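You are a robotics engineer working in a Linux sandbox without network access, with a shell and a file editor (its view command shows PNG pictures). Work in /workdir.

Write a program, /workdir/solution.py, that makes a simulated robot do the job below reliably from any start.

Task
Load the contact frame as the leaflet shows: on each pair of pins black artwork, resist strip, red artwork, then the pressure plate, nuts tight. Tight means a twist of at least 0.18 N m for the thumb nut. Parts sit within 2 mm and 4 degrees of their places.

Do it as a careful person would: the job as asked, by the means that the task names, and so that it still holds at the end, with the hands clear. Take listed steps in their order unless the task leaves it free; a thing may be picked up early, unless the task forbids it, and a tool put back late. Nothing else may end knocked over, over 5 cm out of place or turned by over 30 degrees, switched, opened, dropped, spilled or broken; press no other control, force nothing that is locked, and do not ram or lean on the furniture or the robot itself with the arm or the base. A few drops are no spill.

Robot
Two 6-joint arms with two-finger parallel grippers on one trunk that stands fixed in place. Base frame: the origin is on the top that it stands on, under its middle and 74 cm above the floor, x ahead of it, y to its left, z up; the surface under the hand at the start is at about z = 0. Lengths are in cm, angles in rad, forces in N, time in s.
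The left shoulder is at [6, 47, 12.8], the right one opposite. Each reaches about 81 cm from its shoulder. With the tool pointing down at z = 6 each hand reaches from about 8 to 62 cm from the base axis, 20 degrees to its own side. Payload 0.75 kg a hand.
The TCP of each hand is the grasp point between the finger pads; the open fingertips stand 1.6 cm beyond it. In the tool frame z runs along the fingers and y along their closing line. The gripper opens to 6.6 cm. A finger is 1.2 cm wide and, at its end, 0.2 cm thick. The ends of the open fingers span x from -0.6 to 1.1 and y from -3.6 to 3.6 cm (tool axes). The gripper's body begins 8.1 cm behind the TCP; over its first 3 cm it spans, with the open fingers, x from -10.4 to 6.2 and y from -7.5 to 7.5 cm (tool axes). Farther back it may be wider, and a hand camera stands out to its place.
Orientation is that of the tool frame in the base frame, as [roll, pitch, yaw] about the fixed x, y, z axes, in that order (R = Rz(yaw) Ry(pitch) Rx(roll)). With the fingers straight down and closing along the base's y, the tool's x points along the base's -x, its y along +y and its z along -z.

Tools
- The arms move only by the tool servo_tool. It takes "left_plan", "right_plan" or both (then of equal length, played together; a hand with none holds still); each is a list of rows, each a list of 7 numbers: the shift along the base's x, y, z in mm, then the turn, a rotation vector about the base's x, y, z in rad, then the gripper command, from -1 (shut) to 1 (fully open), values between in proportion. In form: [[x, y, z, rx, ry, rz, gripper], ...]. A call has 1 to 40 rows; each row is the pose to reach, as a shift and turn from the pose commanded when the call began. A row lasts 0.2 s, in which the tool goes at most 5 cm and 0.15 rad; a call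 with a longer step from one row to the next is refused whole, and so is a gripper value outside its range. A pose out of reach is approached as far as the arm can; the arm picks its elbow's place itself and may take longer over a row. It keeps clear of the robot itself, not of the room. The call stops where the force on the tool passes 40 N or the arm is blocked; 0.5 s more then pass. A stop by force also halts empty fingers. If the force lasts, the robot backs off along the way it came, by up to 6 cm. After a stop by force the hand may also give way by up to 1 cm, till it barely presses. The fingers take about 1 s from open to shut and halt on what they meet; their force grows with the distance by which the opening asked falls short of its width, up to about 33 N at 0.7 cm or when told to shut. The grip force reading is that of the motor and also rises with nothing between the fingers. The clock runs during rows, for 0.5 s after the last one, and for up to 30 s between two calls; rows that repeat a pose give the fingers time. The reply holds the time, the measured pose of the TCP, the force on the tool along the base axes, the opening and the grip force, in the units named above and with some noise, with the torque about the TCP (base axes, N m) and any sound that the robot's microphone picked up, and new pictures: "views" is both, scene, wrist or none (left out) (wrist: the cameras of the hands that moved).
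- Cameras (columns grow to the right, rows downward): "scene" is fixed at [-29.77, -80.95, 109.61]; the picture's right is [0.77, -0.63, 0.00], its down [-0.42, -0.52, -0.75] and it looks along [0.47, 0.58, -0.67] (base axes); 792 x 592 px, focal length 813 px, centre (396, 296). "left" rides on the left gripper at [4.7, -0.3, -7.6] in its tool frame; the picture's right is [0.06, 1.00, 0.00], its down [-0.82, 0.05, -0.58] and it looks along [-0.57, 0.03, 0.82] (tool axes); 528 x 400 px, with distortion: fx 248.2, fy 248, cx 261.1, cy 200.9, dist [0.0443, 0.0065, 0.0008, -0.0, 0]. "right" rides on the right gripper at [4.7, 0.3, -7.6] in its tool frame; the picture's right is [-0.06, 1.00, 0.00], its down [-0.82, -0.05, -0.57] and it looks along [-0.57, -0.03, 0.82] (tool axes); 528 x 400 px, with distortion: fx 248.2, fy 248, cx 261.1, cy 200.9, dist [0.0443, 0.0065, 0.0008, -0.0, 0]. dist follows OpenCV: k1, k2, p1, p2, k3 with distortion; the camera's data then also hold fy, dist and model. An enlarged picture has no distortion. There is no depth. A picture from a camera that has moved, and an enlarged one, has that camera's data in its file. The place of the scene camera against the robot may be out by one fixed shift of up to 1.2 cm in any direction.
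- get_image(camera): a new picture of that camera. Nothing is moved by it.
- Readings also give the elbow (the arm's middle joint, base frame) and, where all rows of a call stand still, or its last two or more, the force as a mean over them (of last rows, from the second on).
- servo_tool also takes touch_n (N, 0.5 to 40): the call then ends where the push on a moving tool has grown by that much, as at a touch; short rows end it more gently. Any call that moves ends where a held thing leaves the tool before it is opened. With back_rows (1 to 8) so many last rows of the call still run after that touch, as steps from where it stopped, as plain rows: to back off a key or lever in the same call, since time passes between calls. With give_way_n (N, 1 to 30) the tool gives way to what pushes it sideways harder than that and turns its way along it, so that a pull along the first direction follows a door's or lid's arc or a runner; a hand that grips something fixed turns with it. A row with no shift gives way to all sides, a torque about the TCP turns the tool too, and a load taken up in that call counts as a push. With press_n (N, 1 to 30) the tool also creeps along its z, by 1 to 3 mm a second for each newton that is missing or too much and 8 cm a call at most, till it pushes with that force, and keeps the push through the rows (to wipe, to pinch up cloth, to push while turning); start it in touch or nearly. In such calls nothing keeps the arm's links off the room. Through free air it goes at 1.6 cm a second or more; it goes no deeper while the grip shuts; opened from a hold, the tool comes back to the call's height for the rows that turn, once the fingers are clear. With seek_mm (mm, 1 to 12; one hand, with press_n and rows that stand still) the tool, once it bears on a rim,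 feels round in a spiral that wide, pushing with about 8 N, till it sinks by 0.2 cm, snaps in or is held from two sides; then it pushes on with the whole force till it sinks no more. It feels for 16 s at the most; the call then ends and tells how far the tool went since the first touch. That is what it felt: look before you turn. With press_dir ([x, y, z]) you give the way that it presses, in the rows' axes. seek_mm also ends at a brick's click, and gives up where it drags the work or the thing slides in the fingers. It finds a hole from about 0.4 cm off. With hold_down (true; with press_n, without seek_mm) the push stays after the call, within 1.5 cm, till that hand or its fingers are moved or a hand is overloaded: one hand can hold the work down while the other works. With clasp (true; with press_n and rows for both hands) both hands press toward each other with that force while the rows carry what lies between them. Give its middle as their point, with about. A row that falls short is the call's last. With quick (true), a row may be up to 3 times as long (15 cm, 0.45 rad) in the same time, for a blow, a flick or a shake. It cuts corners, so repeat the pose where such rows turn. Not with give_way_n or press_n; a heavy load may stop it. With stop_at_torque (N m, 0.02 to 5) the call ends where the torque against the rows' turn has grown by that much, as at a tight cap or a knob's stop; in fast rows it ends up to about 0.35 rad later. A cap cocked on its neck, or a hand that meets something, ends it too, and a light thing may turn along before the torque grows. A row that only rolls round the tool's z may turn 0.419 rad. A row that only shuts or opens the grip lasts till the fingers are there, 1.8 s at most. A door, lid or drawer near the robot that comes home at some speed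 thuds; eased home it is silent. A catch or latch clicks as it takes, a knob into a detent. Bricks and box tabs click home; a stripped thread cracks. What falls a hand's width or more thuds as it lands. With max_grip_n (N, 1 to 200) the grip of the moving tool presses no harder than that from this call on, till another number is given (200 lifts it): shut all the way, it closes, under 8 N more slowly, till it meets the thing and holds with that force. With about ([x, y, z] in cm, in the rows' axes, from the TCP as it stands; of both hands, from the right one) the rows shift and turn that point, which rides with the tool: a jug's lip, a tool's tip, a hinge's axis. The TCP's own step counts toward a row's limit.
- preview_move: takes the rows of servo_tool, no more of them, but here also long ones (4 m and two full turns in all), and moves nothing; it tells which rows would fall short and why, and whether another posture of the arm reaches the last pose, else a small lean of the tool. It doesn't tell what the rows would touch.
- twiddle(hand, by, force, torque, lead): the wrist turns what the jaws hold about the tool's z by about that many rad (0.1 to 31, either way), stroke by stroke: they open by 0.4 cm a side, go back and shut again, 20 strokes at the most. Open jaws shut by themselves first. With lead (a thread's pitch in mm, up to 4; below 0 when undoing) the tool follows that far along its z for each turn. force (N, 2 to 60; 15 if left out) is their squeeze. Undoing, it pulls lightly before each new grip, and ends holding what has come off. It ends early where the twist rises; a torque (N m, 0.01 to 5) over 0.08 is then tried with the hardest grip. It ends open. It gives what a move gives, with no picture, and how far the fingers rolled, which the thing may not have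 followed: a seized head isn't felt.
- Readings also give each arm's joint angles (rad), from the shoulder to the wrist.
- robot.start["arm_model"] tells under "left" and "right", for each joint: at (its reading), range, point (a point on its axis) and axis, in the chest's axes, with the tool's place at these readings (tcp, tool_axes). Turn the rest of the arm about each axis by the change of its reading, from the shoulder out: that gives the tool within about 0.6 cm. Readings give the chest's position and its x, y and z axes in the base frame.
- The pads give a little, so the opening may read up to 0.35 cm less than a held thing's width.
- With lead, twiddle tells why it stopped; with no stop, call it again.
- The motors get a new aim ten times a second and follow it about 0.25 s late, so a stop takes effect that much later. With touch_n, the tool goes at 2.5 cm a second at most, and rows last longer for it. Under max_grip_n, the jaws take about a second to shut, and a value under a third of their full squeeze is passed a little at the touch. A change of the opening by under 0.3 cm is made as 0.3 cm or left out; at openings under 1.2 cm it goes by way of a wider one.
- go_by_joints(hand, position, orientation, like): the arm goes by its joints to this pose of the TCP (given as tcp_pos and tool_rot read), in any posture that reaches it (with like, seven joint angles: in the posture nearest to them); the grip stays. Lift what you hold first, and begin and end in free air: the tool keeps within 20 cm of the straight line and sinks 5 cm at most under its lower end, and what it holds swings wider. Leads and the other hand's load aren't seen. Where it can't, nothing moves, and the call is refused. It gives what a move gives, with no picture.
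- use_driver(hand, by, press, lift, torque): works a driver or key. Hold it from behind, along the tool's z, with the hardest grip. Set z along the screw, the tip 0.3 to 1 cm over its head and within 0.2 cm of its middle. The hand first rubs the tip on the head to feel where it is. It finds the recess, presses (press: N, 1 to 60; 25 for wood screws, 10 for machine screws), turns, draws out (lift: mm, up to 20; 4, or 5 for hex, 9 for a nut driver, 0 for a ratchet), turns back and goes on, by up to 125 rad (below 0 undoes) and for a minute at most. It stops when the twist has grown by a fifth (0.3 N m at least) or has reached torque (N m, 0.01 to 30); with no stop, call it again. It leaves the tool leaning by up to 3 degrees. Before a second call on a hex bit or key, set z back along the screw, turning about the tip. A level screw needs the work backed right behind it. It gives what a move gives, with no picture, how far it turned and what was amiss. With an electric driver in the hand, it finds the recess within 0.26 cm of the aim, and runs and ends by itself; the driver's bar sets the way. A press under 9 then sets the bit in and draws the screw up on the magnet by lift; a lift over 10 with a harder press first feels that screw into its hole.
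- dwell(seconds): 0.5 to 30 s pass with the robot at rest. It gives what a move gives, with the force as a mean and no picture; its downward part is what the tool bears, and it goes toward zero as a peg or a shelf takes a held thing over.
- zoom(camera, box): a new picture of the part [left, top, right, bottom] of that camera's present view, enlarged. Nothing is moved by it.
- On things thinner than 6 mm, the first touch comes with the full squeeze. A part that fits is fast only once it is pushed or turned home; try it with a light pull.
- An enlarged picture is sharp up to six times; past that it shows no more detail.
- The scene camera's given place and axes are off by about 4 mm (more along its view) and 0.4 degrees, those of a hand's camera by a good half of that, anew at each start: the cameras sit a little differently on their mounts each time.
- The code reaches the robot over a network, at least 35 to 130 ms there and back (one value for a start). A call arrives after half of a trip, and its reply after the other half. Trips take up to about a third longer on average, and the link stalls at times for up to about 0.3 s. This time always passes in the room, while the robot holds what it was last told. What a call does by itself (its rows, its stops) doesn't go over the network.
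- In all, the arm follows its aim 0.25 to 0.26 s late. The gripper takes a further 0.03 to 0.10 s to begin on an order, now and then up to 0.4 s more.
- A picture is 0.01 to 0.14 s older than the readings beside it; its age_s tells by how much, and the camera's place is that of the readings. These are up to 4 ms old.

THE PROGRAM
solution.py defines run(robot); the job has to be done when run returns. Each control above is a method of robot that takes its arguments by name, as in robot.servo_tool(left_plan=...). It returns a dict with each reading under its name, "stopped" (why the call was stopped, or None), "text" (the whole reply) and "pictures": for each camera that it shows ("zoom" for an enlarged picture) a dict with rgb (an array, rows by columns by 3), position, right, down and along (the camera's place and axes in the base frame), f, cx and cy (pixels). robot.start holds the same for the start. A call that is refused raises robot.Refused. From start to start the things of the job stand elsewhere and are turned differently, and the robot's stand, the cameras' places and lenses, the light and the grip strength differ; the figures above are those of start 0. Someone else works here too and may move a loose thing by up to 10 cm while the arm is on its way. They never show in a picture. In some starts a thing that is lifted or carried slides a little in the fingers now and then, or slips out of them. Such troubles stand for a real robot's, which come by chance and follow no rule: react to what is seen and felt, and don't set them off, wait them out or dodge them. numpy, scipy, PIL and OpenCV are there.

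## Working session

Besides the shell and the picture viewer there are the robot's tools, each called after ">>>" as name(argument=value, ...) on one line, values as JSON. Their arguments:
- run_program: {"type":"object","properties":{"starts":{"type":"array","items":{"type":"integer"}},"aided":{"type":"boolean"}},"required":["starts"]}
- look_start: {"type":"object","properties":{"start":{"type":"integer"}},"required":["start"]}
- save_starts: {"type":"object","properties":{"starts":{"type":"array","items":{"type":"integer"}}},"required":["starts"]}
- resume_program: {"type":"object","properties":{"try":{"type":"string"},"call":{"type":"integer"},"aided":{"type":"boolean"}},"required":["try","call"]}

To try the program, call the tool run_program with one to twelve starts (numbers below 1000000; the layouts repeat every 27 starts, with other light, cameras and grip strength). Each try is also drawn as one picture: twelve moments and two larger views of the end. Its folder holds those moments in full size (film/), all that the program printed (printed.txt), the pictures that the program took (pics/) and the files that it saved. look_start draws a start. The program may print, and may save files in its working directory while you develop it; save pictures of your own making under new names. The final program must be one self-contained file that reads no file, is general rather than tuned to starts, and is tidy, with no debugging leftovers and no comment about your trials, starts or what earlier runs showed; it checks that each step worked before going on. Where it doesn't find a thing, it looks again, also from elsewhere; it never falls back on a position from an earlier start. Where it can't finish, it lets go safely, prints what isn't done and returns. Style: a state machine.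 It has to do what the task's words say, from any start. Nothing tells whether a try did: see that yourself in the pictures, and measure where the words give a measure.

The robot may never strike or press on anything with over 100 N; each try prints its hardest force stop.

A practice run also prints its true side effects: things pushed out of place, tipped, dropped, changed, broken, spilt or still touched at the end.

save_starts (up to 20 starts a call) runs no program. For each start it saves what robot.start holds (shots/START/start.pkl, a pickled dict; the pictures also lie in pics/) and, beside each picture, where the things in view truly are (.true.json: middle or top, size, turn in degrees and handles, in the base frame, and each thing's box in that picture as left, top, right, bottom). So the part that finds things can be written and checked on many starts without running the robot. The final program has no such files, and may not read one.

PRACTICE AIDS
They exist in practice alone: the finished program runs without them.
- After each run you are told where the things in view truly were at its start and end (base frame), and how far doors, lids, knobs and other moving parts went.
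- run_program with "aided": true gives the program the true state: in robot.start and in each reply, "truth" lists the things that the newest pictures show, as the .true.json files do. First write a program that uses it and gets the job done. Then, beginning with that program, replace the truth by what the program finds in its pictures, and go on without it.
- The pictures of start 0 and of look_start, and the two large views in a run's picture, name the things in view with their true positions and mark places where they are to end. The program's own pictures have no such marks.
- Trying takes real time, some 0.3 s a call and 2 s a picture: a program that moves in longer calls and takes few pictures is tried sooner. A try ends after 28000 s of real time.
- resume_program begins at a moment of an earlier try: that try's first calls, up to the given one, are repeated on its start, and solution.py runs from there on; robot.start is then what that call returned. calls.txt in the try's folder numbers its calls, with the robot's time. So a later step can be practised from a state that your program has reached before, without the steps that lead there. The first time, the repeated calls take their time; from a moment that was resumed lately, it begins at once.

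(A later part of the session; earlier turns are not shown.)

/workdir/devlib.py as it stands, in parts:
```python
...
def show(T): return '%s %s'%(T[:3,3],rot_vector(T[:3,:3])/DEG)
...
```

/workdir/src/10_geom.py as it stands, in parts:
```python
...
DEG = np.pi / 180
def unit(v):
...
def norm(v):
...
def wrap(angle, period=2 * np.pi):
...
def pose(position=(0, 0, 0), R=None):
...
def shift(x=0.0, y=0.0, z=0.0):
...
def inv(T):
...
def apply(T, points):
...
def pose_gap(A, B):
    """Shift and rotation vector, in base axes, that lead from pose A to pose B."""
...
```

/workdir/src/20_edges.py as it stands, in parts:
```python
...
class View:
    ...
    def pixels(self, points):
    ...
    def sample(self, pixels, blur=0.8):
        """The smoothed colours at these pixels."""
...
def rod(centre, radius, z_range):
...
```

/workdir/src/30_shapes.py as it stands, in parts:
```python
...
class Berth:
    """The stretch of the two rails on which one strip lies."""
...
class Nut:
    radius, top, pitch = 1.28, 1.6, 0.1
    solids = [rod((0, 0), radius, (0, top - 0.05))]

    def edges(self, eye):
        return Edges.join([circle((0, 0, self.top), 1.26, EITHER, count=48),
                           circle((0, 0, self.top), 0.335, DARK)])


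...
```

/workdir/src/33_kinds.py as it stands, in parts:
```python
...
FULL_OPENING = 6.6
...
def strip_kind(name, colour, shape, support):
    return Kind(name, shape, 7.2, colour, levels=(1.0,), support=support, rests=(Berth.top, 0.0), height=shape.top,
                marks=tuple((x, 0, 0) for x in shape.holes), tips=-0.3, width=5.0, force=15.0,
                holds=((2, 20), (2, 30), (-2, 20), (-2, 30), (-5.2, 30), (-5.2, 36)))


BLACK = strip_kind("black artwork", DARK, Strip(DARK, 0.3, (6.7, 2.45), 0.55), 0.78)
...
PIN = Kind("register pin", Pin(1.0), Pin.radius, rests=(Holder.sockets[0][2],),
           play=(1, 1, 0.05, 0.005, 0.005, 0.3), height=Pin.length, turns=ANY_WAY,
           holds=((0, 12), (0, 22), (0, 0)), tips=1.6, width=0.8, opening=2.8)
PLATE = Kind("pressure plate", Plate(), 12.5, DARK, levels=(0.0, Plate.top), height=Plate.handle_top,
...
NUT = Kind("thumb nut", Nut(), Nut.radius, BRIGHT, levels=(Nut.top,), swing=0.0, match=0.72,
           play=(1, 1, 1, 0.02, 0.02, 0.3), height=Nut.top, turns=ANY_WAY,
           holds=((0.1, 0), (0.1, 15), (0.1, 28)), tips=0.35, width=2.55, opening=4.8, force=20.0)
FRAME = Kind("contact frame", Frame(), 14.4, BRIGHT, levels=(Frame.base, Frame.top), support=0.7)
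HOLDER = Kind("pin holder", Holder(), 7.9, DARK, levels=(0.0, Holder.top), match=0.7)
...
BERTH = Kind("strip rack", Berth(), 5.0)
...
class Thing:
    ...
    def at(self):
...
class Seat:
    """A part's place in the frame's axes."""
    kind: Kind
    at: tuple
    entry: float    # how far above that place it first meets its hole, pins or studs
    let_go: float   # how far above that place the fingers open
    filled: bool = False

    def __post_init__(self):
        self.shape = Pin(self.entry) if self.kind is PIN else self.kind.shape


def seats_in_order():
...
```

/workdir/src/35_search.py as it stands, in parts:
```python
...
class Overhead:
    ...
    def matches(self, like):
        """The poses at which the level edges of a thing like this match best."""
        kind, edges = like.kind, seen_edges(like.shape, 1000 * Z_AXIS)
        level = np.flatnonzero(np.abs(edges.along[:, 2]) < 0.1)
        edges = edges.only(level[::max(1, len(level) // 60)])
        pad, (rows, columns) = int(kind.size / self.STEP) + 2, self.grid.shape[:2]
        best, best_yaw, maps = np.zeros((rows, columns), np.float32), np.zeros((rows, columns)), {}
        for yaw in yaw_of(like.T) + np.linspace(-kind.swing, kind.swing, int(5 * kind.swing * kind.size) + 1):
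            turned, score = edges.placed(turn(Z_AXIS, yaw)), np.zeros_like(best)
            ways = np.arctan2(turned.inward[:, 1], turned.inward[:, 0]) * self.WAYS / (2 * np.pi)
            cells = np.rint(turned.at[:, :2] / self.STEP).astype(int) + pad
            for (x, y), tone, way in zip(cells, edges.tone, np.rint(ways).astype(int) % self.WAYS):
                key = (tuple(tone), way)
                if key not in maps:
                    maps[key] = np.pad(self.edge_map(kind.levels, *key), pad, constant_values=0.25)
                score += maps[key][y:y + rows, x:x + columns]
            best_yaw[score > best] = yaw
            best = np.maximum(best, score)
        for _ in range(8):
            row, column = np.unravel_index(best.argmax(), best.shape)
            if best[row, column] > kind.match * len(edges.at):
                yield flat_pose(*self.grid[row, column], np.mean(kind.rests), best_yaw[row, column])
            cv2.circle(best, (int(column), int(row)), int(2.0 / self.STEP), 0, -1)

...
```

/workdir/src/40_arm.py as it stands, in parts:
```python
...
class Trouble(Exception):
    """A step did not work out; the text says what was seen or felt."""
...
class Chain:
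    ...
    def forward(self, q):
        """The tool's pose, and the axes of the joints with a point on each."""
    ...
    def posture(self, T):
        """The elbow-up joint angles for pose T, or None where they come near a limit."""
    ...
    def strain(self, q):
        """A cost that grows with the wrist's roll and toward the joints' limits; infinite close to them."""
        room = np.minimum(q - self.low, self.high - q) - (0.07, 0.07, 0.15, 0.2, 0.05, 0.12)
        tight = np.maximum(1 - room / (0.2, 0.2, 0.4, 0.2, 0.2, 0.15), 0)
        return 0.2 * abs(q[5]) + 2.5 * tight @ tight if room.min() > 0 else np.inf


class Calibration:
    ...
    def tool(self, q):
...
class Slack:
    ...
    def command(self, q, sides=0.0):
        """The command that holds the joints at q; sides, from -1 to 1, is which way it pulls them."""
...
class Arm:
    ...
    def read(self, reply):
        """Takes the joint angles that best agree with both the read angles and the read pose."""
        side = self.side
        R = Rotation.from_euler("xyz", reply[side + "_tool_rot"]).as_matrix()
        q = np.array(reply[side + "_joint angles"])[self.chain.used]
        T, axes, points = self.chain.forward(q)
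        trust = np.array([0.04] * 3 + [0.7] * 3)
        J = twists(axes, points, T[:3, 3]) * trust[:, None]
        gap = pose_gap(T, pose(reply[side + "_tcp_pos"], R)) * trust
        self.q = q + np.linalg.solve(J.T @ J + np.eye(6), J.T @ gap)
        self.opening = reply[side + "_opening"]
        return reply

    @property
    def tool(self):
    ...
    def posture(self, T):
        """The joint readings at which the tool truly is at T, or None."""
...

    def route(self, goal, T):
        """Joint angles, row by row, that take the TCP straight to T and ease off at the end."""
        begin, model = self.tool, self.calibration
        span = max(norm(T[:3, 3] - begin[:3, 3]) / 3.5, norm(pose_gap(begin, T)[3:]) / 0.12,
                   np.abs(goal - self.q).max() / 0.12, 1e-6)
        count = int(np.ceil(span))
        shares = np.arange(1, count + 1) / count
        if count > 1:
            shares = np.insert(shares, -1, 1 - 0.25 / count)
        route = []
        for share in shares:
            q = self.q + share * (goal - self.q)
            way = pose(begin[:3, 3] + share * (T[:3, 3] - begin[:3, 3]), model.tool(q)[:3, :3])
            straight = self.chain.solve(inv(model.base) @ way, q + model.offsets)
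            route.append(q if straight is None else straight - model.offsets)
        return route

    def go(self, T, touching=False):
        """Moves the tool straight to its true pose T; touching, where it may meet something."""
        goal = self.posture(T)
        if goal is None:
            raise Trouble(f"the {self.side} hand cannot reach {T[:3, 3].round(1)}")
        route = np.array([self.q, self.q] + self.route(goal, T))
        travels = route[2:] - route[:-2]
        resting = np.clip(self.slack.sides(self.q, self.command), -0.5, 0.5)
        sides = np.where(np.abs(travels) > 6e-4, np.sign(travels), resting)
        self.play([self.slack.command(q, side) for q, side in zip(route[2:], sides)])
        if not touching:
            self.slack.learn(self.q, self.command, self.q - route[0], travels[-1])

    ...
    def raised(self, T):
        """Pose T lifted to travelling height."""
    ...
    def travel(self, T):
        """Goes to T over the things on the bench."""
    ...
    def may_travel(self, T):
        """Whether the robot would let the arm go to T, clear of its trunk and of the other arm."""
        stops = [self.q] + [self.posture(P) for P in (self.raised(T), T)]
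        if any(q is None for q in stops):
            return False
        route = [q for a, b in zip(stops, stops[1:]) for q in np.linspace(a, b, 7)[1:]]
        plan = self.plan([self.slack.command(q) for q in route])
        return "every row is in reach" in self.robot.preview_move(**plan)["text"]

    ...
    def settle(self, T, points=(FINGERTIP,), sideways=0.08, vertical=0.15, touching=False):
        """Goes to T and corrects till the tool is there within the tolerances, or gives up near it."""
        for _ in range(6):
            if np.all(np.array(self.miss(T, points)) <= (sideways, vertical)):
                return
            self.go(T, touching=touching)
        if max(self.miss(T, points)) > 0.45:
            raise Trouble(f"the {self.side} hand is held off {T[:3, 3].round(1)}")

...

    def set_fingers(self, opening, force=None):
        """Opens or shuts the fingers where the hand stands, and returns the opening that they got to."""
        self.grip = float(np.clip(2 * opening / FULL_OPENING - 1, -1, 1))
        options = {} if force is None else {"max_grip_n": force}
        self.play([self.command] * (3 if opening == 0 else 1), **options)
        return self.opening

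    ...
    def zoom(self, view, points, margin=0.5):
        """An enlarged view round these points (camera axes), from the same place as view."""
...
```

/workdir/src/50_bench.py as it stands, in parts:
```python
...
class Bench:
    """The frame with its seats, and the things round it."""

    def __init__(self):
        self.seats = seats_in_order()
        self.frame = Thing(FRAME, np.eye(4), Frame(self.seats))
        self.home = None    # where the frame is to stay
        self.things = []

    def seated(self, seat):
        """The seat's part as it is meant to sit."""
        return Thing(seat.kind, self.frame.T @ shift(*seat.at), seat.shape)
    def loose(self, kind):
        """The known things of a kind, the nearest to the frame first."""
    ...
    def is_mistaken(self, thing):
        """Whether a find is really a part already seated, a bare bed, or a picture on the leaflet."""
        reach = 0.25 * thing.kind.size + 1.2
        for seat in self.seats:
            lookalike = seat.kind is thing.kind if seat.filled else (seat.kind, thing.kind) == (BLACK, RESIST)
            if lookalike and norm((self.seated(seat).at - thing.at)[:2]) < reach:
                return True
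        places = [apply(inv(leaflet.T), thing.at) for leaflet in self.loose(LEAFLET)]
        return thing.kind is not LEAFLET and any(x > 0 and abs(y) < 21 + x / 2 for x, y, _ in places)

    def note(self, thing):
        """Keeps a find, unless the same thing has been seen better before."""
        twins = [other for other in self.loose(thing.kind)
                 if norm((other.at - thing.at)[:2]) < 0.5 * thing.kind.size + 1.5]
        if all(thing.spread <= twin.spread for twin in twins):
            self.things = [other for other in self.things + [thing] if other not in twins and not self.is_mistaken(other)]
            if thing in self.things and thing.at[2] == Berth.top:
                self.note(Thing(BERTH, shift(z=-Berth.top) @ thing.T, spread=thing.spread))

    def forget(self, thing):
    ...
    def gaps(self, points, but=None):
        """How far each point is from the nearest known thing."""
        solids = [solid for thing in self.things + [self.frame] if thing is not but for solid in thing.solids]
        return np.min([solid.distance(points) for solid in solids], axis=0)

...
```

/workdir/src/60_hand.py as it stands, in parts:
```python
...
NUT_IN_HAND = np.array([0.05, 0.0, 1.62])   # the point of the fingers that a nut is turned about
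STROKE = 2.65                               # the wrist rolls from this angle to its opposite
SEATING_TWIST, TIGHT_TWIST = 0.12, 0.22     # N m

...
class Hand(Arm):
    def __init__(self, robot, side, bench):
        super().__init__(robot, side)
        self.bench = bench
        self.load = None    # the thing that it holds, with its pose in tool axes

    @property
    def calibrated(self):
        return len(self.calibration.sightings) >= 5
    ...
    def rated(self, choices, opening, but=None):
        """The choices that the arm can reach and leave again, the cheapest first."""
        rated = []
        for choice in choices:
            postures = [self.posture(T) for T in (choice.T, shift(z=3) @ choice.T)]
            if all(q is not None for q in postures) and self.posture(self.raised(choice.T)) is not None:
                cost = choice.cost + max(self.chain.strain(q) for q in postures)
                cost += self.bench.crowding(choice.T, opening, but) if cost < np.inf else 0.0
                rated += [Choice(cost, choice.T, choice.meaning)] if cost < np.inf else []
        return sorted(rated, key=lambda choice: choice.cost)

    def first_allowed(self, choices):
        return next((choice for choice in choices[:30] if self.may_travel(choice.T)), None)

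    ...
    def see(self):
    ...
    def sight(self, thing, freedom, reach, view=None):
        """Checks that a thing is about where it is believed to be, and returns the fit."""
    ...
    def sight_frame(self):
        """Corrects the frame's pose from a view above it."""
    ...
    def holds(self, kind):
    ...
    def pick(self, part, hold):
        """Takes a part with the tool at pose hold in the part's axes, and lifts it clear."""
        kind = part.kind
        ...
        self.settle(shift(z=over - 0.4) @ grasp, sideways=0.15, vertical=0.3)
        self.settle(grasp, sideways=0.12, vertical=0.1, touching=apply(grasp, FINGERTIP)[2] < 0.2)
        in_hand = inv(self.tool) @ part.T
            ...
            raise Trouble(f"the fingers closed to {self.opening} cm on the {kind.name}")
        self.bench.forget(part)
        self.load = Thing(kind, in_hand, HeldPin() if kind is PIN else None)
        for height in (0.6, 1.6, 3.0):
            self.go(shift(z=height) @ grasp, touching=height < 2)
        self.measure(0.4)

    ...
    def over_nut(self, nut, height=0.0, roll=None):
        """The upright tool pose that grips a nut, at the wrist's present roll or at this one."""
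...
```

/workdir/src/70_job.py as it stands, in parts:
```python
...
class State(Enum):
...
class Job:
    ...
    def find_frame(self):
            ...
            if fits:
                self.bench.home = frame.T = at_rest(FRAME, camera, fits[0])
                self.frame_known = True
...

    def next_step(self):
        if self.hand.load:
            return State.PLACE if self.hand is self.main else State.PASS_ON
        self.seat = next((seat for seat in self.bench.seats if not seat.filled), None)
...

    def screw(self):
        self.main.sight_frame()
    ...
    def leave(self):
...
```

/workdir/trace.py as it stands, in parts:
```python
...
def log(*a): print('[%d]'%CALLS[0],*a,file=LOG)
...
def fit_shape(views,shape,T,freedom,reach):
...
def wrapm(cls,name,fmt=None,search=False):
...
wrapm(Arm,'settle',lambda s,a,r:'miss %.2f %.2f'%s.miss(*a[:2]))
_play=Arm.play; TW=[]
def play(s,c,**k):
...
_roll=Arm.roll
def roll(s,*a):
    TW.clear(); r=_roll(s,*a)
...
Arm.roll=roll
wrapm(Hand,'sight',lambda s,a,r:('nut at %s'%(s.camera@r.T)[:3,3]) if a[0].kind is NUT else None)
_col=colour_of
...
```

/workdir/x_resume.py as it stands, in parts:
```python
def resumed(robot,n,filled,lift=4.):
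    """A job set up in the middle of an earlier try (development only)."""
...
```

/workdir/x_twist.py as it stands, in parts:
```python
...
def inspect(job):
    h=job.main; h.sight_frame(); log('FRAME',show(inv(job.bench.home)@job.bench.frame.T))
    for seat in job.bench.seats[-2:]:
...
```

```bash
cd /workdir && sed -n '183,215p;324,372p' runs/043_start1/log.txt | grep -v "set_fingers\|settle" | cut -c1-150; echo; sed -n '243,282p' runs/043_start3/log.txt | grep -v "settle" | cut -c1-150
```

```text
[339]    first_allowed left n12 k0 cost0.8 tips[48.1 39.1  1.1] head90 lean20
[343]    fit d063 Strip s1.00 v1.00 d18 [-0.03 -0.01  0.04] [0.16 0.62 0.11]
[346]    fit d064 Strip s1.00 v1.00 d11 [0.01 0.01 0.08] [ 0.19  0.37 -0.  ]
[352] REPLY stopped in row 1 (left hand): the held thing left the tool; the commanded pose is now the measured one []
[352] RECOVER t=367 left ('resist strip', (0, 5.0, 2.6999999999999997)) resist strip(48.1,41.1,1.40|-90)
[352] TROUBLE the left hand stopped: stopped in row 1 (left hand): the held thing left the tool; the commanded pose is now the measured one
[355] FIND_PART t=370 left ('resist strip', (0, 5.0, 2.6999999999999997)) 
[356]    first_allowed left n23 k0 cost0.3 tips[47.5 41.3 23.4] head-90 lean15
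[359]    things resist strip(48.3,41.0,1.40|-88)
[359] PICK t=378 left ('resist strip', (0, 5.0, 2.6999999999999997)) resist strip(48.3,41.0,1.40|-88)
[360]    first_allowed left n12 k0 cost1.1 tips[48.2 43.   1.1] head-88 lean20
[363]    fit d065 Strip s1.00 v1.00 d18 [ 0.03 -0.03  0.05] [ 0.24 -0.33  0.06]
[366]    fit d066 Strip s1.00 v1.00 d11 [-0.02  0.02  0.07] [ 0.1  -0.18 -0.05]
[375]    fit d067 Strip s0.98 v0.91 d10 [ 0.07 -0.    0.35] [ 0.26 -0.55  0.18]
[375] PLACE t=393 left ('resist strip', (0, 5.0, 2.6999999999999997)) 
[376]    first_allowed left n2 k0 cost1.0 tips[28.4 23.6  2.9] head-0 lean20
[380]    fit d068 Frame s0.89 v0.21 d21 [ 0.06 -0.04 -0.04] [0.11 0.57 0.07]
[383]    fit d069 Strip s0.98 v0.91 d10 [-0.03  0.   -0.04] [ 0.   -0.63 -0.07]
[383]    fit d070 Frame s0.95 v0.08 d16 [-0.08  0.02 -0.01] [-0.05 -0.01 -0.01]
[390]    dip 0.73 mark[[-5.47, 5.07, 4.51], [5.73, 5.08, 4.46]]
[391]    dip 0.69 mark[[-5.58, 4.98, 4.52], [5.62, 5.0, 4.35]]
[393]    fit d071 Strip s0.97 v0.90 d10 [0.  0.  0.1] [-0.07 -2.52 -0.  ]
[396]    fit d072 Strip s0.97 v0.90 d10 [ 0.01 -0.    0.01] [ 0.   -0.02  0.  ]
[396]    fit d073 Frame s0.87 v0.09 d16 [ 0.01 -0.01  0.  ] [-0.03 -0.09 -0.07]
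[634]    fit d116 Nut s0.24 v1.00 d18 [-0.24 -0.41 -0.09] [ -6.06   4.8  -16.25]
[635]    first_allowed right n86 k0 cost1.7 tips[ 33.6 -17.3   7.8] head90 lean-8
[639]    fit d117 Nut s0.11 v1.00 d18 [-0.27 -0.07 -0.24] [-13.87  -1.66  -2.01]
[640]    first_allowed right n68 k0 cost0.0 tips[ 33.6 -15.9   0.4] head53 lean0
[644]    fit d118 Nut s0.20 v1.00 d19 [ 0.05 -0.01  0.3 ] [-0.28  0.74  1.76]
[644]    sight RAISED the thumb nut is not seen at [ 33.7 -15.8   0. ]
[644] RECOVER t=645 right ('thumb nut', (0, 10.0, 4.0)) thumb nut(33.7,-15.8,0.00|-7)
[644] TROUBLE the thumb nut is not seen at [ 33.7 -15.8   0. ]
[645] FIND_PART t=646 right ('thumb nut', (0, 10.0, 4.0)) 
[647]    first_allowed left n3 k0 cost2.7 tips[26.1 -3.8 16.8] head-60 lean-25
[650]    things thumb nut(40.4,-13.8,0.00|-2)
[650] PICK t=655 left ('thumb nut', (0, 10.0, 4.0)) thumb nut(40.4,-13.8,0.00|-2)
[652]    first_allowed right n66 k0 cost0.0 tips[ 40.3 -13.9   0.4] head43 lean0
[656]    fit d119 Nut s0.90 v1.00 d19 [-0.01 -0.04  0.11] [-0.12  0.3   0.07]
[656]    sight nut at [ 40.4  -13.86   0.11]
[660]    fit d120 Nut s0.82 v1.00 d12 [-0.03 -0.04  0.23] [ 0.   -0.06 -0.02]
[660]    sight nut at [ 40.4  -13.88   0.23]
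[670]    fit d121 Nut s0.79 v1.00 d10 [0.11 0.1  0.11] [ 2.66 -2.67 -0.  ]
[670] PASS_ON t=676 right ('thumb nut', (0, 10.0, 4.0)) 
[671]    first_allowed right n23 k0 cost0.0 tips[ 38.4 -13.5   0.7] head45 lean4
[672]    first_allowed right n22 k0 cost0.0 tips[ 36.4 -13.5   0.7] head45 lean4
[673]    first_allowed right n22 k0 cost0.0 tips[ 34.4 -13.5   0.7] head45 lean4
[679]    fit d122 Nut s0.81 v1.00 d10 [-0.02 -0.02  0.05] [-0.04 -0.13 -0.  ]
[681]    dip 1.00 mark[[3.89, -32.19, 0.23]]
[683] FIND_PART t=690 right ('thumb nut', (0, 10.0, 4.0)) 
[683] PICK t=690 right ('thumb nut', (0, 10.0, 4.0)) thumb nut(34.6,-13.3,0.00|0)
[687]    first_allowed left n4 k1 cost3.0 tips[ 34.6 -13.4   0.4] head105 lean28
[691]    fit d123 Nut s0.91 v1.00 d19 [-0.22 -0.34 -0.14] [0.13 0.08 0.02]
[691]    sight nut at [ 34.4  -13.68  -0.14]
[695]    fit d124 Nut s0.95 v1.00 d12 [ 0.03  0.   -0.05] [ 0.   -0.   -0.02]
[695]    sight nut at [ 34.44 -13.68  -0.05]
[703]    fit d125 Nut s0.81 v1.00 d10 [-0.01  0.09 -0.04] [-0.27 -0.95 -0.  ]
[703] PLACE t=712 left ('thumb nut', (0, 10.0, 4.0)) 
[704]    first_allowed left n23 k0 cost0.1 tips[30.6 28.7  5. ] head-30 lean28
[708]    fit d126 Frame s0.82 v0.46 d24 [-0.06 -0.06 -0.15] [0.05 0.02 0.12]
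[712]    fit d127 Nut s0.82 v1.00 d10 [0.01 0.02 0.02] [ 0.24 -0.17  0.  ]
[712]    fit d128 Frame s0.77 v0.44 d19 [-0.06  0.07  0.08] [ 0.11 -0.26 -0.3 ]
[717]    dip 1.08 mark[[-0.13, 10.07, 4.58]]
[719] CHECK t=730 left ('thumb nut', (0, 10.0, 4.0)) 

[458]    set_fingers (0, 200.0) -> 1.57 tips[46.86 15.58  1.01]
[463]    fit d089 Plate s0.89 v0.40 d11 [ 0.   -0.01  0.29] [-0.45 -1.17 -0.23]
[463] PLACE t=447 left ('pressure plate', (0, 0, 3.1999999999999997)) 
[464]    first_allowed left n2 k0 cost0.1 tips[31.7 18.1  4.2] head-1 lean14
[466] REPLY stopped in row 14 (left hand): the held thing left the tool; the commanded pose is now the measured one []
[466] RECOVER t=452 left ('pressure plate', (0, 0, 3.1999999999999997)) 
[466] TROUBLE the left hand stopped: stopped in row 14 (left hand): the held thing left the tool; the commanded pose is now the measured one
[468]    set_fingers (1.5,) -> 1.51 tips[39.11 17.02 10.87]
[468] FIND_PART t=455 left ('pressure plate', (0, 0, 3.1999999999999997)) 
[469]    first_allowed left n25 k0 cost0.2 tips[39.2 16.8 21.9] head30 lean15
[472]    things pressure plate(42.0,16.8,2.51|78)
[472] PICK t=461 left ('pressure plate', (0, 0, 3.1999999999999997)) pressure plate(42.0,16.8,2.51|78)
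[473]    first_allowed left n6 k0 cost0.2 tips[42.3 16.8  3.8] head-105 lean12
[476]    fit d090 Plate s0.85 v0.68 d17 [ 0.02 -0.01 -0.07] [-0.16 -0.56  0.06]
[479]    fit d091 Plate s0.72 v0.64 d14 [-0.01 -0.02  0.02] [-0.03  0.01 -0.11]
[483]    set_fingers (0, 200.0) -> 1.57 tips[42.29 16.7   3.75]
[488]    fit d092 Plate s0.91 v0.41 d12 [-0.    0.    0.01] [ 0.31 -0.37  0.27]
[488] PLACE t=477 left ('pressure plate', (0, 0, 3.1999999999999997)) 
[489]    first_allowed left n2 k0 cost0.1 tips[31.7 18.1  4.5] head-1 lean15
[493]    fit d093 Frame s0.80 v0.32 d23 [-0.05  0.11 -0.09] [-0.46 -0.4   0.21]
[496]    fit d094 Plate s0.91 v0.41 d12 [-0.01  0.   -0.  ] [-0.13  0.06 -0.06]
[496]    fit d095 Frame s0.73 v0.29 d17 [-0.01 -0.01  0.06] [ 0.05  0.09 -0.11]
[498]    dip 0.78 mark[[-0.05, 10.07, 5.09], [0.0, -9.92, 4.84]]
[499]    dip 0.37 mark[[-0.08, 10.09, 4.76], [-0.04, -9.91, 4.39]]
[501]    fit d096 Plate s0.78 v0.41 d12 [-0.01  0.01 -0.  ] [ 0.07  0.19 -0.12]
[505]    set_fingers (2.5999999999999996,) -> 2.58 tips[31.6  18.24  4.59]
[506] CHECK t=496 left ('pressure plate', (0, 0, 3.1999999999999997)) 
[508]    fit d097 Plate s0.82 v0.59 d15 [-0.06  0.08 -0.06] [0.13 0.64 0.06]
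[508] FIND_PART t=498 left ('thumb nut', (0, -10.0, 4.0)) 
[508] PICK t=498 left ('thumb nut', (0, -10.0, 4.0)) thumb nut(15.5,15.5,0.00|-11)
[509]    first_allowed left n61 k0 cost0.0 tips[15.5 15.6  0.4] head-71 lean0
[513]    fit d098 Nut s0.95 v1.00 d19 [-0.11  0.07 -0.02] [ 0.72 -0.58  1.59]
[513]    sight nut at [15.45 15.54 -0.02]
[517]    fit d099 Nut s0.92 v1.00 d13 [-0.02 -0.    0.03] [0.02 0.   0.02]
[517]    sight nut at [15.41 15.53  0.03]
```

```bash
cd /workdir && cp -r src src_043 && python3 - <<'E'
def sub(f,a,b,n=1):
    s=open('src/'+f).read(); assert s.count(a)>=1,(f,a); open('src/'+f,'w').write(s.replace(a,b) if n==0 else s.replace(a,b,n))
f='40_arm.py'
sub(f,'''        """A cost that grows with the wrist's roll and toward the joints' limits; infinite close to them."""
        room = np.minimum(q - self.low, self.high - q) - (0.07, 0.07, 0.15, 0.2, 0.05, 0.12)
        tight = np.maximum(1 - room / (0.2, 0.2, 0.4, 0.2, 0.2, 0.15), 0)
        return 0.2 * abs(q[5]) + 2.5 * tight @ tight if room.min() > 0 else np.inf
''','''        """A cost that grows with the wrist's roll and toward the joints' limits and the trunk."""
        elbow, wrist = self.forward(q)[2][[2, 4], :2]
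        forearm = np.linalg.norm(np.linspace(elbow, wrist, 12), axis=1).min()
        trunk = min(forearm - 18, wrist[0] - 14 + max(0, abs(wrist[1]) - 20) / 4)
        room = np.r_[np.minimum(q - self.low, self.high - q) - (0.07, 0.07, 0.15, 0.2, 0.05, 0.12), trunk]
        tight = np.maximum(1 - room / (0.2, 0.2, 0.4, 0.2, 0.2, 0.15, 2.5), 0)
        return 0.2 * abs(q[5]) + 2.5 * tight @ tight if room.min() > 0 else np.inf
''')
sub(f,'''        self.opening = reply[side + "_opening"]
''','''        self.opening = reply[side + "_opening"]
        self.twist = -R[:, 2] @ reply[side + "_wrist_torque"]
''')
sub(f,'''    def route(self, goal, T):
        """Joint angles, row by row, that take the TCP straight to T and ease off at the end."""
        begin, model = self.tool, self.calibration
        span = max(norm(T[:3, 3] - begin[:3, 3]) / 3.5, norm(pose_gap(begin, T)[3:]) / 0.12,
                   np.abs(goal - self.q).max() / 0.12, 1e-6)
        count = int(np.ceil(span))
''','''    def route(self, start, goal, stride=1):
        """Joint angles, row by row, that take the TCP straight to a goal and ease off at the end."""
        model = self.calibration
        begin, T = model.tool(start), model.tool(goal)
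        span = max(norm(T[:3, 3] - begin[:3, 3]) / 3.5, norm(pose_gap(begin, T)[3:]) / 0.12,
                   np.abs(goal - start).max() / 0.12, 1e-6)
        count = int(np.ceil(span / stride))
''')
sub(f,"q = self.q + share * (goal - self.q)","q = start + share * (goal - start)")
sub(f,"self.route(goal, T))","self.route(self.q, goal))")
sub(f,'''        """Whether the robot would let the arm go to T, clear of its trunk and of the other arm."""
        stops = [self.q] + [self.posture(P) for P in (self.raised(T), T)]
        if any(q is None for q in stops):
            return False
        route = [q for a, b in zip(stops, stops[1:]) for q in np.linspace(a, b, 7)[1:]]
        plan = self.plan([self.slack.command(q) for q in route])
''','''        """Whether the robot would let the arm go to T, with some room to its trunk and its own base."""
        stops = [self.q] + [self.posture(P) for P in (self.raised(self.tool), self.raised(T), T)]
        if any(q is None for q in stops):
            return False
        for P, toward in product((T, self.raised(T)), (np.zeros(3), self.chain.shoulder)):
            nearer = self.posture(pose(unit((toward - T[:3, 3]) * (1, 1, 0))) @ P)
            stops += [] if nearer is None else [nearer]
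        route = [q for a, b in zip(stops, stops[1:]) for q in self.route(a, b, stride=4)]
        plan = self.plan([self.slack.command(q) for q in route[:40]])
''')
sub(f,"for _ in range(6):\n            if np.all","for _ in range(8):\n            if np.all")
a=open('src/'+f).read(); i=a.index('    def roll('); j=a.index('    def set_fingers(')
a=a[:i]+'''    def roll(self, angle, press=False, **options):
        """Turns the last joint alone to this reading; with press, the shoulder bears down by some newtons."""
        route = np.linspace(self.q, np.r_[self.q[:5], angle], min(int(abs(angle - self.q[5]) / 0.06) + 2, 41))
        try:
            self.play([self.slack.command(q, 1.6 * press * np.eye(6)[1]) for q in route[1:]], **options)
        except Stopped as stop:
            if "torque" not in str(stop):
                raise

'''+a[j:]
open('src/'+f,'w').write(a)
sub(f,"self.play([self.command] * (3 if opening == 0 else 1), **options)","self.play([self.slack.command(self.q)] * (3 if opening == 0 else 1), **options)")

f='33_kinds.py'
sub(f,"tips=-0.3, width=5.0","tips=-0.4, width=5.0")
sub(f,"play=(1, 1, 0.05, 0.005, 0.005, 0.3)","play=(1, 1, 0.05, 0.005, 0.005, 0.001)")
sub(f,"play=(1, 1, 1, 0.02, 0.02, 0.3)","play=(1, 1, 1, 0.02, 0.02, 0.001)")
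sub(f,"holds=((0, 12), (0, 22), (0, 0))","holds=((0, 12), (0, 22), (0, 0), (0, 32))")
sub(f,"(0.1, 28)), tips=0.35","(0.1, 28), (0.1, -20), (0.1, -35)), tips=0.5")

f='30_shapes.py'
sub(f,"radius, top, pitch = 1.28, 1.6, 0.1","radius, top, pitch, ribs = 1.28, 1.6, 0.1, 24")

f='50_bench.py'
sub(f,'''    def __init__(self):
        self.seats = seats_in_order()''','''    ROBOT = ([rod((0, 0), 5.5, (0, 7)), rod((0, 0), 2.5, (0, 60))]
             + [rod((6, y), radius, (0, top)) for y in (-47, 47) for radius, top in ((9, 1), (6, 9))])

    def __init__(self):
        self.seats = seats_in_order()''')
sub(f,'''round it."""

    ROBOT''','''round it."""
    ROBOT''')
sub(f,"        self.home = None    # where the frame is to stay\n","")
sub(f,"for solid in solids], axis=0)","for solid in solids + self.ROBOT], axis=0)")
sub(f,'''            if thing in self.things and thing.at[2] == Berth.top:
                self.note(Thing(BERTH, shift(z=-Berth.top) @ thing.T, spread=thing.spread))
''','')
sub(f,'''        """Whether a find is really a part already seated, a bare bed, or a picture on the leaflet."""
''','''        """Whether a find is really a part already seated, a bare bed, the holder or a picture on the leaflet."""
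        if thing.kind is BLACK and any(norm((holder.at - thing.at)[:2]) < 3 for holder in self.loose(HOLDER)):
            return True
''')

f='60_hand.py'
sub(f,"SEATING_TWIST, TIGHT_TWIST = 0.12, 0.22     # N m","SEATING_TWIST, TIGHT_TWIST = 0.12, 0.18     # N m\nTWIST_DOUBT = 0.05                          # what the wrist's friction may add to a reading")
sub(f,'''        self.load = None    # the thing that it holds, with its pose in tool axes
''','''        self.load = None    # the thing that it holds, with its pose in tool axes
        self.variety = 0.0  # how far it strays from the cheapest pose, so as not to repeat what has failed
        self.random = np.random.default_rng(0)
''')
sub(f,"cost = choice.cost + max(self.chain.strain(q) for q in postures)","cost = choice.cost + self.variety * self.random.random() + max(map(self.chain.strain, postures))")
sub(f,"for choice in choices[:30] if","for choice in choices[:50] if")
sub(f,"sideways=0.12, vertical=0.1, touching","sideways=0.15, vertical=0.2, touching")
sub(f,'''        self.bench.forget(part)
        self.load = Thing(kind''','''        self.bench.forget(part)
        if part.at[2] == Berth.top:
            self.bench.note(Thing(BERTH, shift(z=-Berth.top) @ part.T))
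        self.load = Thing(kind''')
a=open('src/'+f).read(); i=a.index('    def screw(')
a=a[:i]+'''    def knurl(self, view, nut):
        """How the ribs of the gripped nut are turned against the hand, up to a whole number of ribs."""
        angles = np.arange(8 * Nut.ribs) * np.pi / 4 / Nut.ribs
        rim = np.c_[1.26 * np.cos(angles), 1.26 * np.sin(angles), np.full(len(angles), Nut.top)]
        close = self.zoom(view, apply(nut.T, rim))
        close.free[:] = 1
        nut.T = fit_shape([close], nut.shape, nut.T, (0.1, 0.1, 0.1, 0.005, 0.005, 0.001), 0.25).T
        green = close.sample(close.pixels(apply(nut.T, rim))[None])[0, :, 1]
        return np.angle(green @ np.exp(1j * Nut.ribs * angles)) / Nut.ribs

    def tighten(self, nut):
        """Turns the gripped nut on in short steps for as long as it resists.

        Returns the greatest twist felt once the fingers have slid round on it, else None.
        """
        view, held, rib = self.see(), Thing(NUT, inv(self.camera) @ nut.T), 2 * np.pi / Nut.ribs
        phase, slid, twists_felt = self.knurl(view, held), 0.0, []
        while len(twists_felt) < 2 or (max(twists_felt[-2:]) > SEATING_TWIST and self.q[5] > -1):
            self.roll(self.q[5] - 0.75 * rib, press=True)
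            twists_felt.append(self.twist)
            before, phase = phase, self.knurl(view, held)
            slid += wrap(phase - before - 0.375 * rib, rib) + 0.375 * rib
            if slid > 1.3 * rib:
                return max(twists_felt)
        return None

    def screw(self, seat, gap_left=None):
        """Turns a nut down, stroke by stroke, till about this gap is left under it, or till it is tight."""
        nut = self.bench.seated(seat)
        nut.T = shift(z=seat.let_go / 2) @ nut.T
        self.grip = 2 * 4.0 / FULL_OPENING - 1
        self.travel(self.over_nut(nut, 3.0, STROKE))
        nut.T = self.camera @ self.sight(nut, (0.5, 0.5, 0.4, 0.005, 0.005, 0.001), 0.6).T
        self.go(self.over_nut(nut))
        twists_felt = []
        for _ in range(24):
            self.roll(STROKE)
            nut.T = self.camera @ self.sight(nut, (0.3, 0.3, 0.15, 0.005, 0.005, 0.001), 0.5).T
            gap = nut.at[2] - seat.at[2]
            to_go = np.inf if gap_left is None else 2 * np.pi * (gap - gap_left) / Nut.pitch
            if to_go < 2:
                break
            self.settle(self.over_nut(nut), (NUT_IN_HAND,), 0.07, 0.15)
            self.set_fingers(0, 200)
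            if not self.holds(NUT):
                raise Trouble("the fingers missed the nut")
            twist = self.tighten(nut) if gap_left is None and gap < 0.2 else None
            if twist is None:
                self.roll(max(self.q[5] - to_go, -STROKE), press=True, stop_at_torque=SEATING_TWIST)
            else:
                twists_felt.append(twist - TWIST_DOUBT)
                seat.twist = max(twists_felt)
            nut.T[:2, 3] = apply(self.tool, NUT_IN_HAND)[:2]
            self.set_fingers(4.0)
            if twists_felt and (seat.twist > TIGHT_TWIST or len(twists_felt) == 3):
                break
        else:
            raise Trouble("the nut does not come tight")
        self.go(shift(z=3) @ self.tool)
'''
open('src/'+f,'w').write(a)
sub('33_kinds.py',"    filled: bool = False\n","    filled: bool = False\n    twist: float = 0.0  # what a nut on it has been felt to withstand, in N m\n")
f='70_job.py'
sub(f,"self.bench.home = frame.T =","frame.T =")
sub(f,'''    def next_step(self):
''','''    def next_step(self):
        self.main.variety = self.helper.variety = 0.4 * max(self.troubles - 1, 0)
''')
s=open('trace.py').read()
i=s.index('_play=Arm.play'); j=s.index("wrapm(Hand,'sight'")
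s=s[:i]+'''wrapm(Arm,'roll',lambda s,a,r:a[0]!=STROKE and '%.2f q6 %.2f tw %.2f open %.2f %s'%(a[0],s.q[5],s.twist,s.opening,apply(s.tool,NUT_IN_HAND)))
def tyaw(s):
    t=[t for t in getattr(s.robot,'truth',[]) if t['name']=='thumb nut' and norm((np.array(t['centre'])-s.tool[:3,3])[:2])<4]
    return t and t[0]['yaw']
wrapm(Hand,'knurl',lambda s,a,r:'%.1f truth %s'%(r/DEG,tyaw(s)),True); wrapm(Hand,'tighten',lambda s,a,r:str(r))
'''+s[j:]
open('trace.py','w').write(s)
E
sed -i "s/log('FRAME',show(inv(job.bench.home)@job.bench.frame.T))/log('FRAME',show(job.bench.frame.T))/" x_twist.py
cat > x_t6.py <<'E'
def run(robot):
    job=resumed(robot,8,13); job.screwing=job.screwing[1:]
    s=State.NEXT_STEP
    while s not in (State.LEAVE,): s=getattr(job,s.name.lower())()
    job.main.sight_frame(); log('FRAME',show(job.bench.frame.T)); job.leave(); print([s.twist for s in job.bench.seats[-2:]])
E
./mk.sh devlib.py trace.py x_resume.py x_t6.py
```

```text
1878 solution.py
```

>>> resume_program(try="runs/043_start8", call=1011, aided=true)

```text
start 8: the program ran to its end; ended at 1454 s after 244 calls; force stops 0; side effects: none; picture: runs/048_start8/film.png
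truly, at the start (base frame, cm): register pin middle [18.6, 39.1, 2.1], turned 58.0 degrees; register pin middle [16.5, 35.7, 2.1], turned 58.0 degrees; register pin middle [14.4, 32.3, 2.1], turned 58.0 degrees; register pin middle [12.3, 28.9, 2.1], turned 58.0 degrees; bottom artwork middle [41.8, 41.5, 1.6], turned -1.0 degrees; resist strip middle [57.8, 41.3, 1.5], turned -1.0 degrees; top artwork middle [49.8, 41.4, 1.6], turned -1.0 degrees; bottom artwork middle [40.5, -4.5, 1.6], turned 0.0 degrees; resist strip middle [32.5, -4.5, 1.5], turned 0.0 degrees; top artwork middle [48.5, -4.5, 1.6], turned 0.0 degrees; pressure plate middle [48.1, 20.4, 1.7], turned -89.0 degrees; thumb nut middle [14.7, 11.4, 0.8], turned -53.0 degrees; thumb nut middle [40.5, -14.8, 0.8], turned -136.0 degrees; artwork rest middle [40.5, -4.5, 0.7], turned -90.0 degrees; contact frame base middle [31.0, 19.0, 2.7], turned -90.0 degrees; thick washer middle [30.5, -22.0, 1.8], turned 90.0 degrees
truly, at the end (base frame, cm): register pin middle [36.4, 24.1, 2.9], turned 56.0 degrees; register pin middle [25.2, 24.1, 2.9], turned 54.0 degrees; register pin middle [36.3, 14.1, 2.9], turned 64.0 degrees; register pin middle [25.1, 14.2, 2.9], turned 79.0 degrees; bottom artwork middle [30.7, 14.2, 2.6], turned -90.0 degrees; resist strip middle [30.8, 24.2, 2.8], turned -90.0 degrees; top artwork middle [30.8, 14.2, 3.0], turned 90.0 degrees; bottom artwork middle [30.7, 24.1, 2.5], turned -90.0 degrees; resist strip middle [30.8, 14.2, 2.8], turned -90.0 degrees; top artwork middle [30.7, 24.2, 3.0], turned -90.0 degrees; pressure plate middle [30.8, 19.2, 4.9], turned -90.0 degrees; thumb nut middle [30.7, 9.1, 4.8], turned -50.0 degrees; thumb nut middle [30.8, 29.1, 4.8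], turned 8.0 degrees; spacer sleeve middle [30.5, -33.0, 1.6], turned 90.0 degrees; spacer sleeve middle [36.5, -33.0, 1.6], turned 90.0 degrees; spacer sleeve middle [42.5, -33.0, 1.6], turned 90.0 degrees
[np.float64(0.3030280772908869), np.float64(0.35818414085150563)]
```

```bash
cd /workdir && d=$(ls -d runs/*_start8 | tail -1); awk '/SCREW/{f=1} f' $d/log.txt | grep -v "fit d\|settle\|set_fing" | cut -c1-120
```

```text
[97] SCREW t=1298 left  
[98]    first_allowed left n22 k0 cost0.0 tips[30.9 18.4 14.9] head-60 lean15
[105]    sight nut at [30.4  28.78  4.1 ]
[110]    sight nut at [30.4  28.8   4.05]
[122]    knurl 2.0 truth 159.0
[123]    roll 2.45 q6 2.45 tw -0.01 open 2.42 [30.43 28.77  4.59]
[124]    knurl 1.7 truth 148.0
[125]    roll 2.25 q6 2.25 tw -0.01 open 2.42 [30.39 28.76  4.58]
[126]    knurl 1.5 truth 137.0
[126]    tighten None
[127] REPLY stopped in row 18 (left hand): the torque grew by the amount asked; the commanded pose is now the measured o
[127]    roll -2.65 q6 0.18 tw -0.11 open 2.42 [30.34 28.89  4.52]
[132]    sight nut at [30.42 28.82  4.  ]
[141]    knurl -4.9 truth 18.0
[142]    roll 2.47 q6 2.49 tw 0.16 open 2.48 [30.38 28.88  4.47]
[143]    knurl 1.0 truth 13.0
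[144]    roll 2.29 q6 2.31 tw 0.10 open 2.45 [30.38 28.87  4.4 ]
[145]    knurl -3.7 truth 13.0
[146]    roll 2.11 q6 2.13 tw 0.26 open 2.42 [30.4  28.83  4.36]
[147]    knurl 1.7 truth 8.0
[147]    tighten 0.26184352174691194
[149] SCREW t=1352 left  
[150]    first_allowed left n22 k0 cost0.0 tips[30.8 18.4 14.9] head-60 lean15
[158]    sight nut at [30.66  8.78  4.21]
[163]    sight nut at [30.66  8.81  4.12]
[168]    knurl 4.4 truth -48.0
[169]    roll 2.46 q6 2.47 tw 0.03 open 2.42 [30.66  8.8   4.61]
[170]    knurl 6.6 truth -56.0
[171]    roll 2.27 q6 2.28 tw 0.02 open 2.42 [30.66  8.79  4.61]
[172]    knurl 6.9 truth -67.0
[172]    tighten None
[173] REPLY stopped in row 38 (left hand): the torque grew by the amount asked; the commanded pose is now the measured o
[173]    roll -2.65 q6 -2.17 tw -0.18 open 2.42 [30.72  8.82  4.56]
[178]    sight nut at [30.67  8.79  4.1 ]
[185]    knurl 2.5 truth 40.0
[186]    roll 2.47 q6 2.49 tw 0.19 open 2.42 [30.66  8.84  4.5 ]
[187]    knurl -6.1 truth 36.0
[188]    roll 2.29 q6 2.31 tw 0.15 open 2.42 [30.65  8.8   4.47]
[189]    knurl -5.2 truth 27.0
[190]    roll 2.11 q6 2.14 tw 0.14 open 2.42 [30.66  8.81  4.45]
[191]    knurl -4.3 truth 18.0
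[192]    roll 1.94 q6 1.96 tw 0.20 open 2.42 [30.63  8.81  4.44]
[193]    knurl -3.4 truth 8.0
[194]    roll 1.76 q6 1.79 tw 0.28 open 2.45 [30.61  8.8   4.43]
[195]    knurl -2.9 truth -1.0
[196]    roll 1.59 q6 1.61 tw 0.27 open 2.45 [30.58  8.79  4.41]
[197]    knurl -2.4 truth -10.0
[198]    roll 1.42 q6 1.44 tw 0.27 open 2.45 [30.54  8.83  4.39]
[199]    knurl -2.0 truth -20.0
[200]    roll 1.24 q6 1.27 tw 0.29 open 2.48 [30.54  8.83  4.36]
[201]    knurl -1.2 truth -29.0
[202]    roll 1.07 q6 1.11 tw 0.35 open 2.48 [30.51  8.88  4.35]
[203]    knurl -0.4 truth -37.0
[204]    roll 0.91 q6 0.95 tw 0.34 open 2.48 [30.5   8.9   4.33]
[205]    knurl 0.2 truth -46.0
[206]    roll 0.75 q6 0.78 tw 0.29 open 2.51 [30.34  8.95  4.29]
[207]    knurl 6.5 truth -49.0
[208]    roll 0.58 q6 0.61 tw 0.27 open 2.42 [30.16  9.14  4.33]
[209]    knurl 0.8 truth -50.0
[209]    tighten 0.35302807729088687
[211] SCREW t=1420 left  
[212]    first_allowed left n22 k0 cost0.0 tips[30.8 18.4 14.9] head-60 lean15
[219]    sight nut at [30.43 28.77  4.08]
[224]    sight nut at [30.42 28.8   4.02]
[233]    knurl 0.9 truth 8.0
[234]    roll 2.47 q6 2.51 tw 0.41 open 2.45 [30.45 28.64  4.56]
[235]    knurl -4.8 truth 8.0
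[236]    roll 2.31 q6 2.33 tw 0.15 open 2.39 [30.4  28.39  4.55]
[237]    knurl 5.7 truth 8.0
[237]    tighten 0.4081841408515056
[239] INSPECT t=1445 left  
[240]    first_allowed left n22 k0 cost0.0 tips[30.9 18.3 14.9] head-60 lean15
[243] FRAME [30.49 18.85  0.  ] [0.   0.   0.45]
[243] LEAVE t=1451 left  
```

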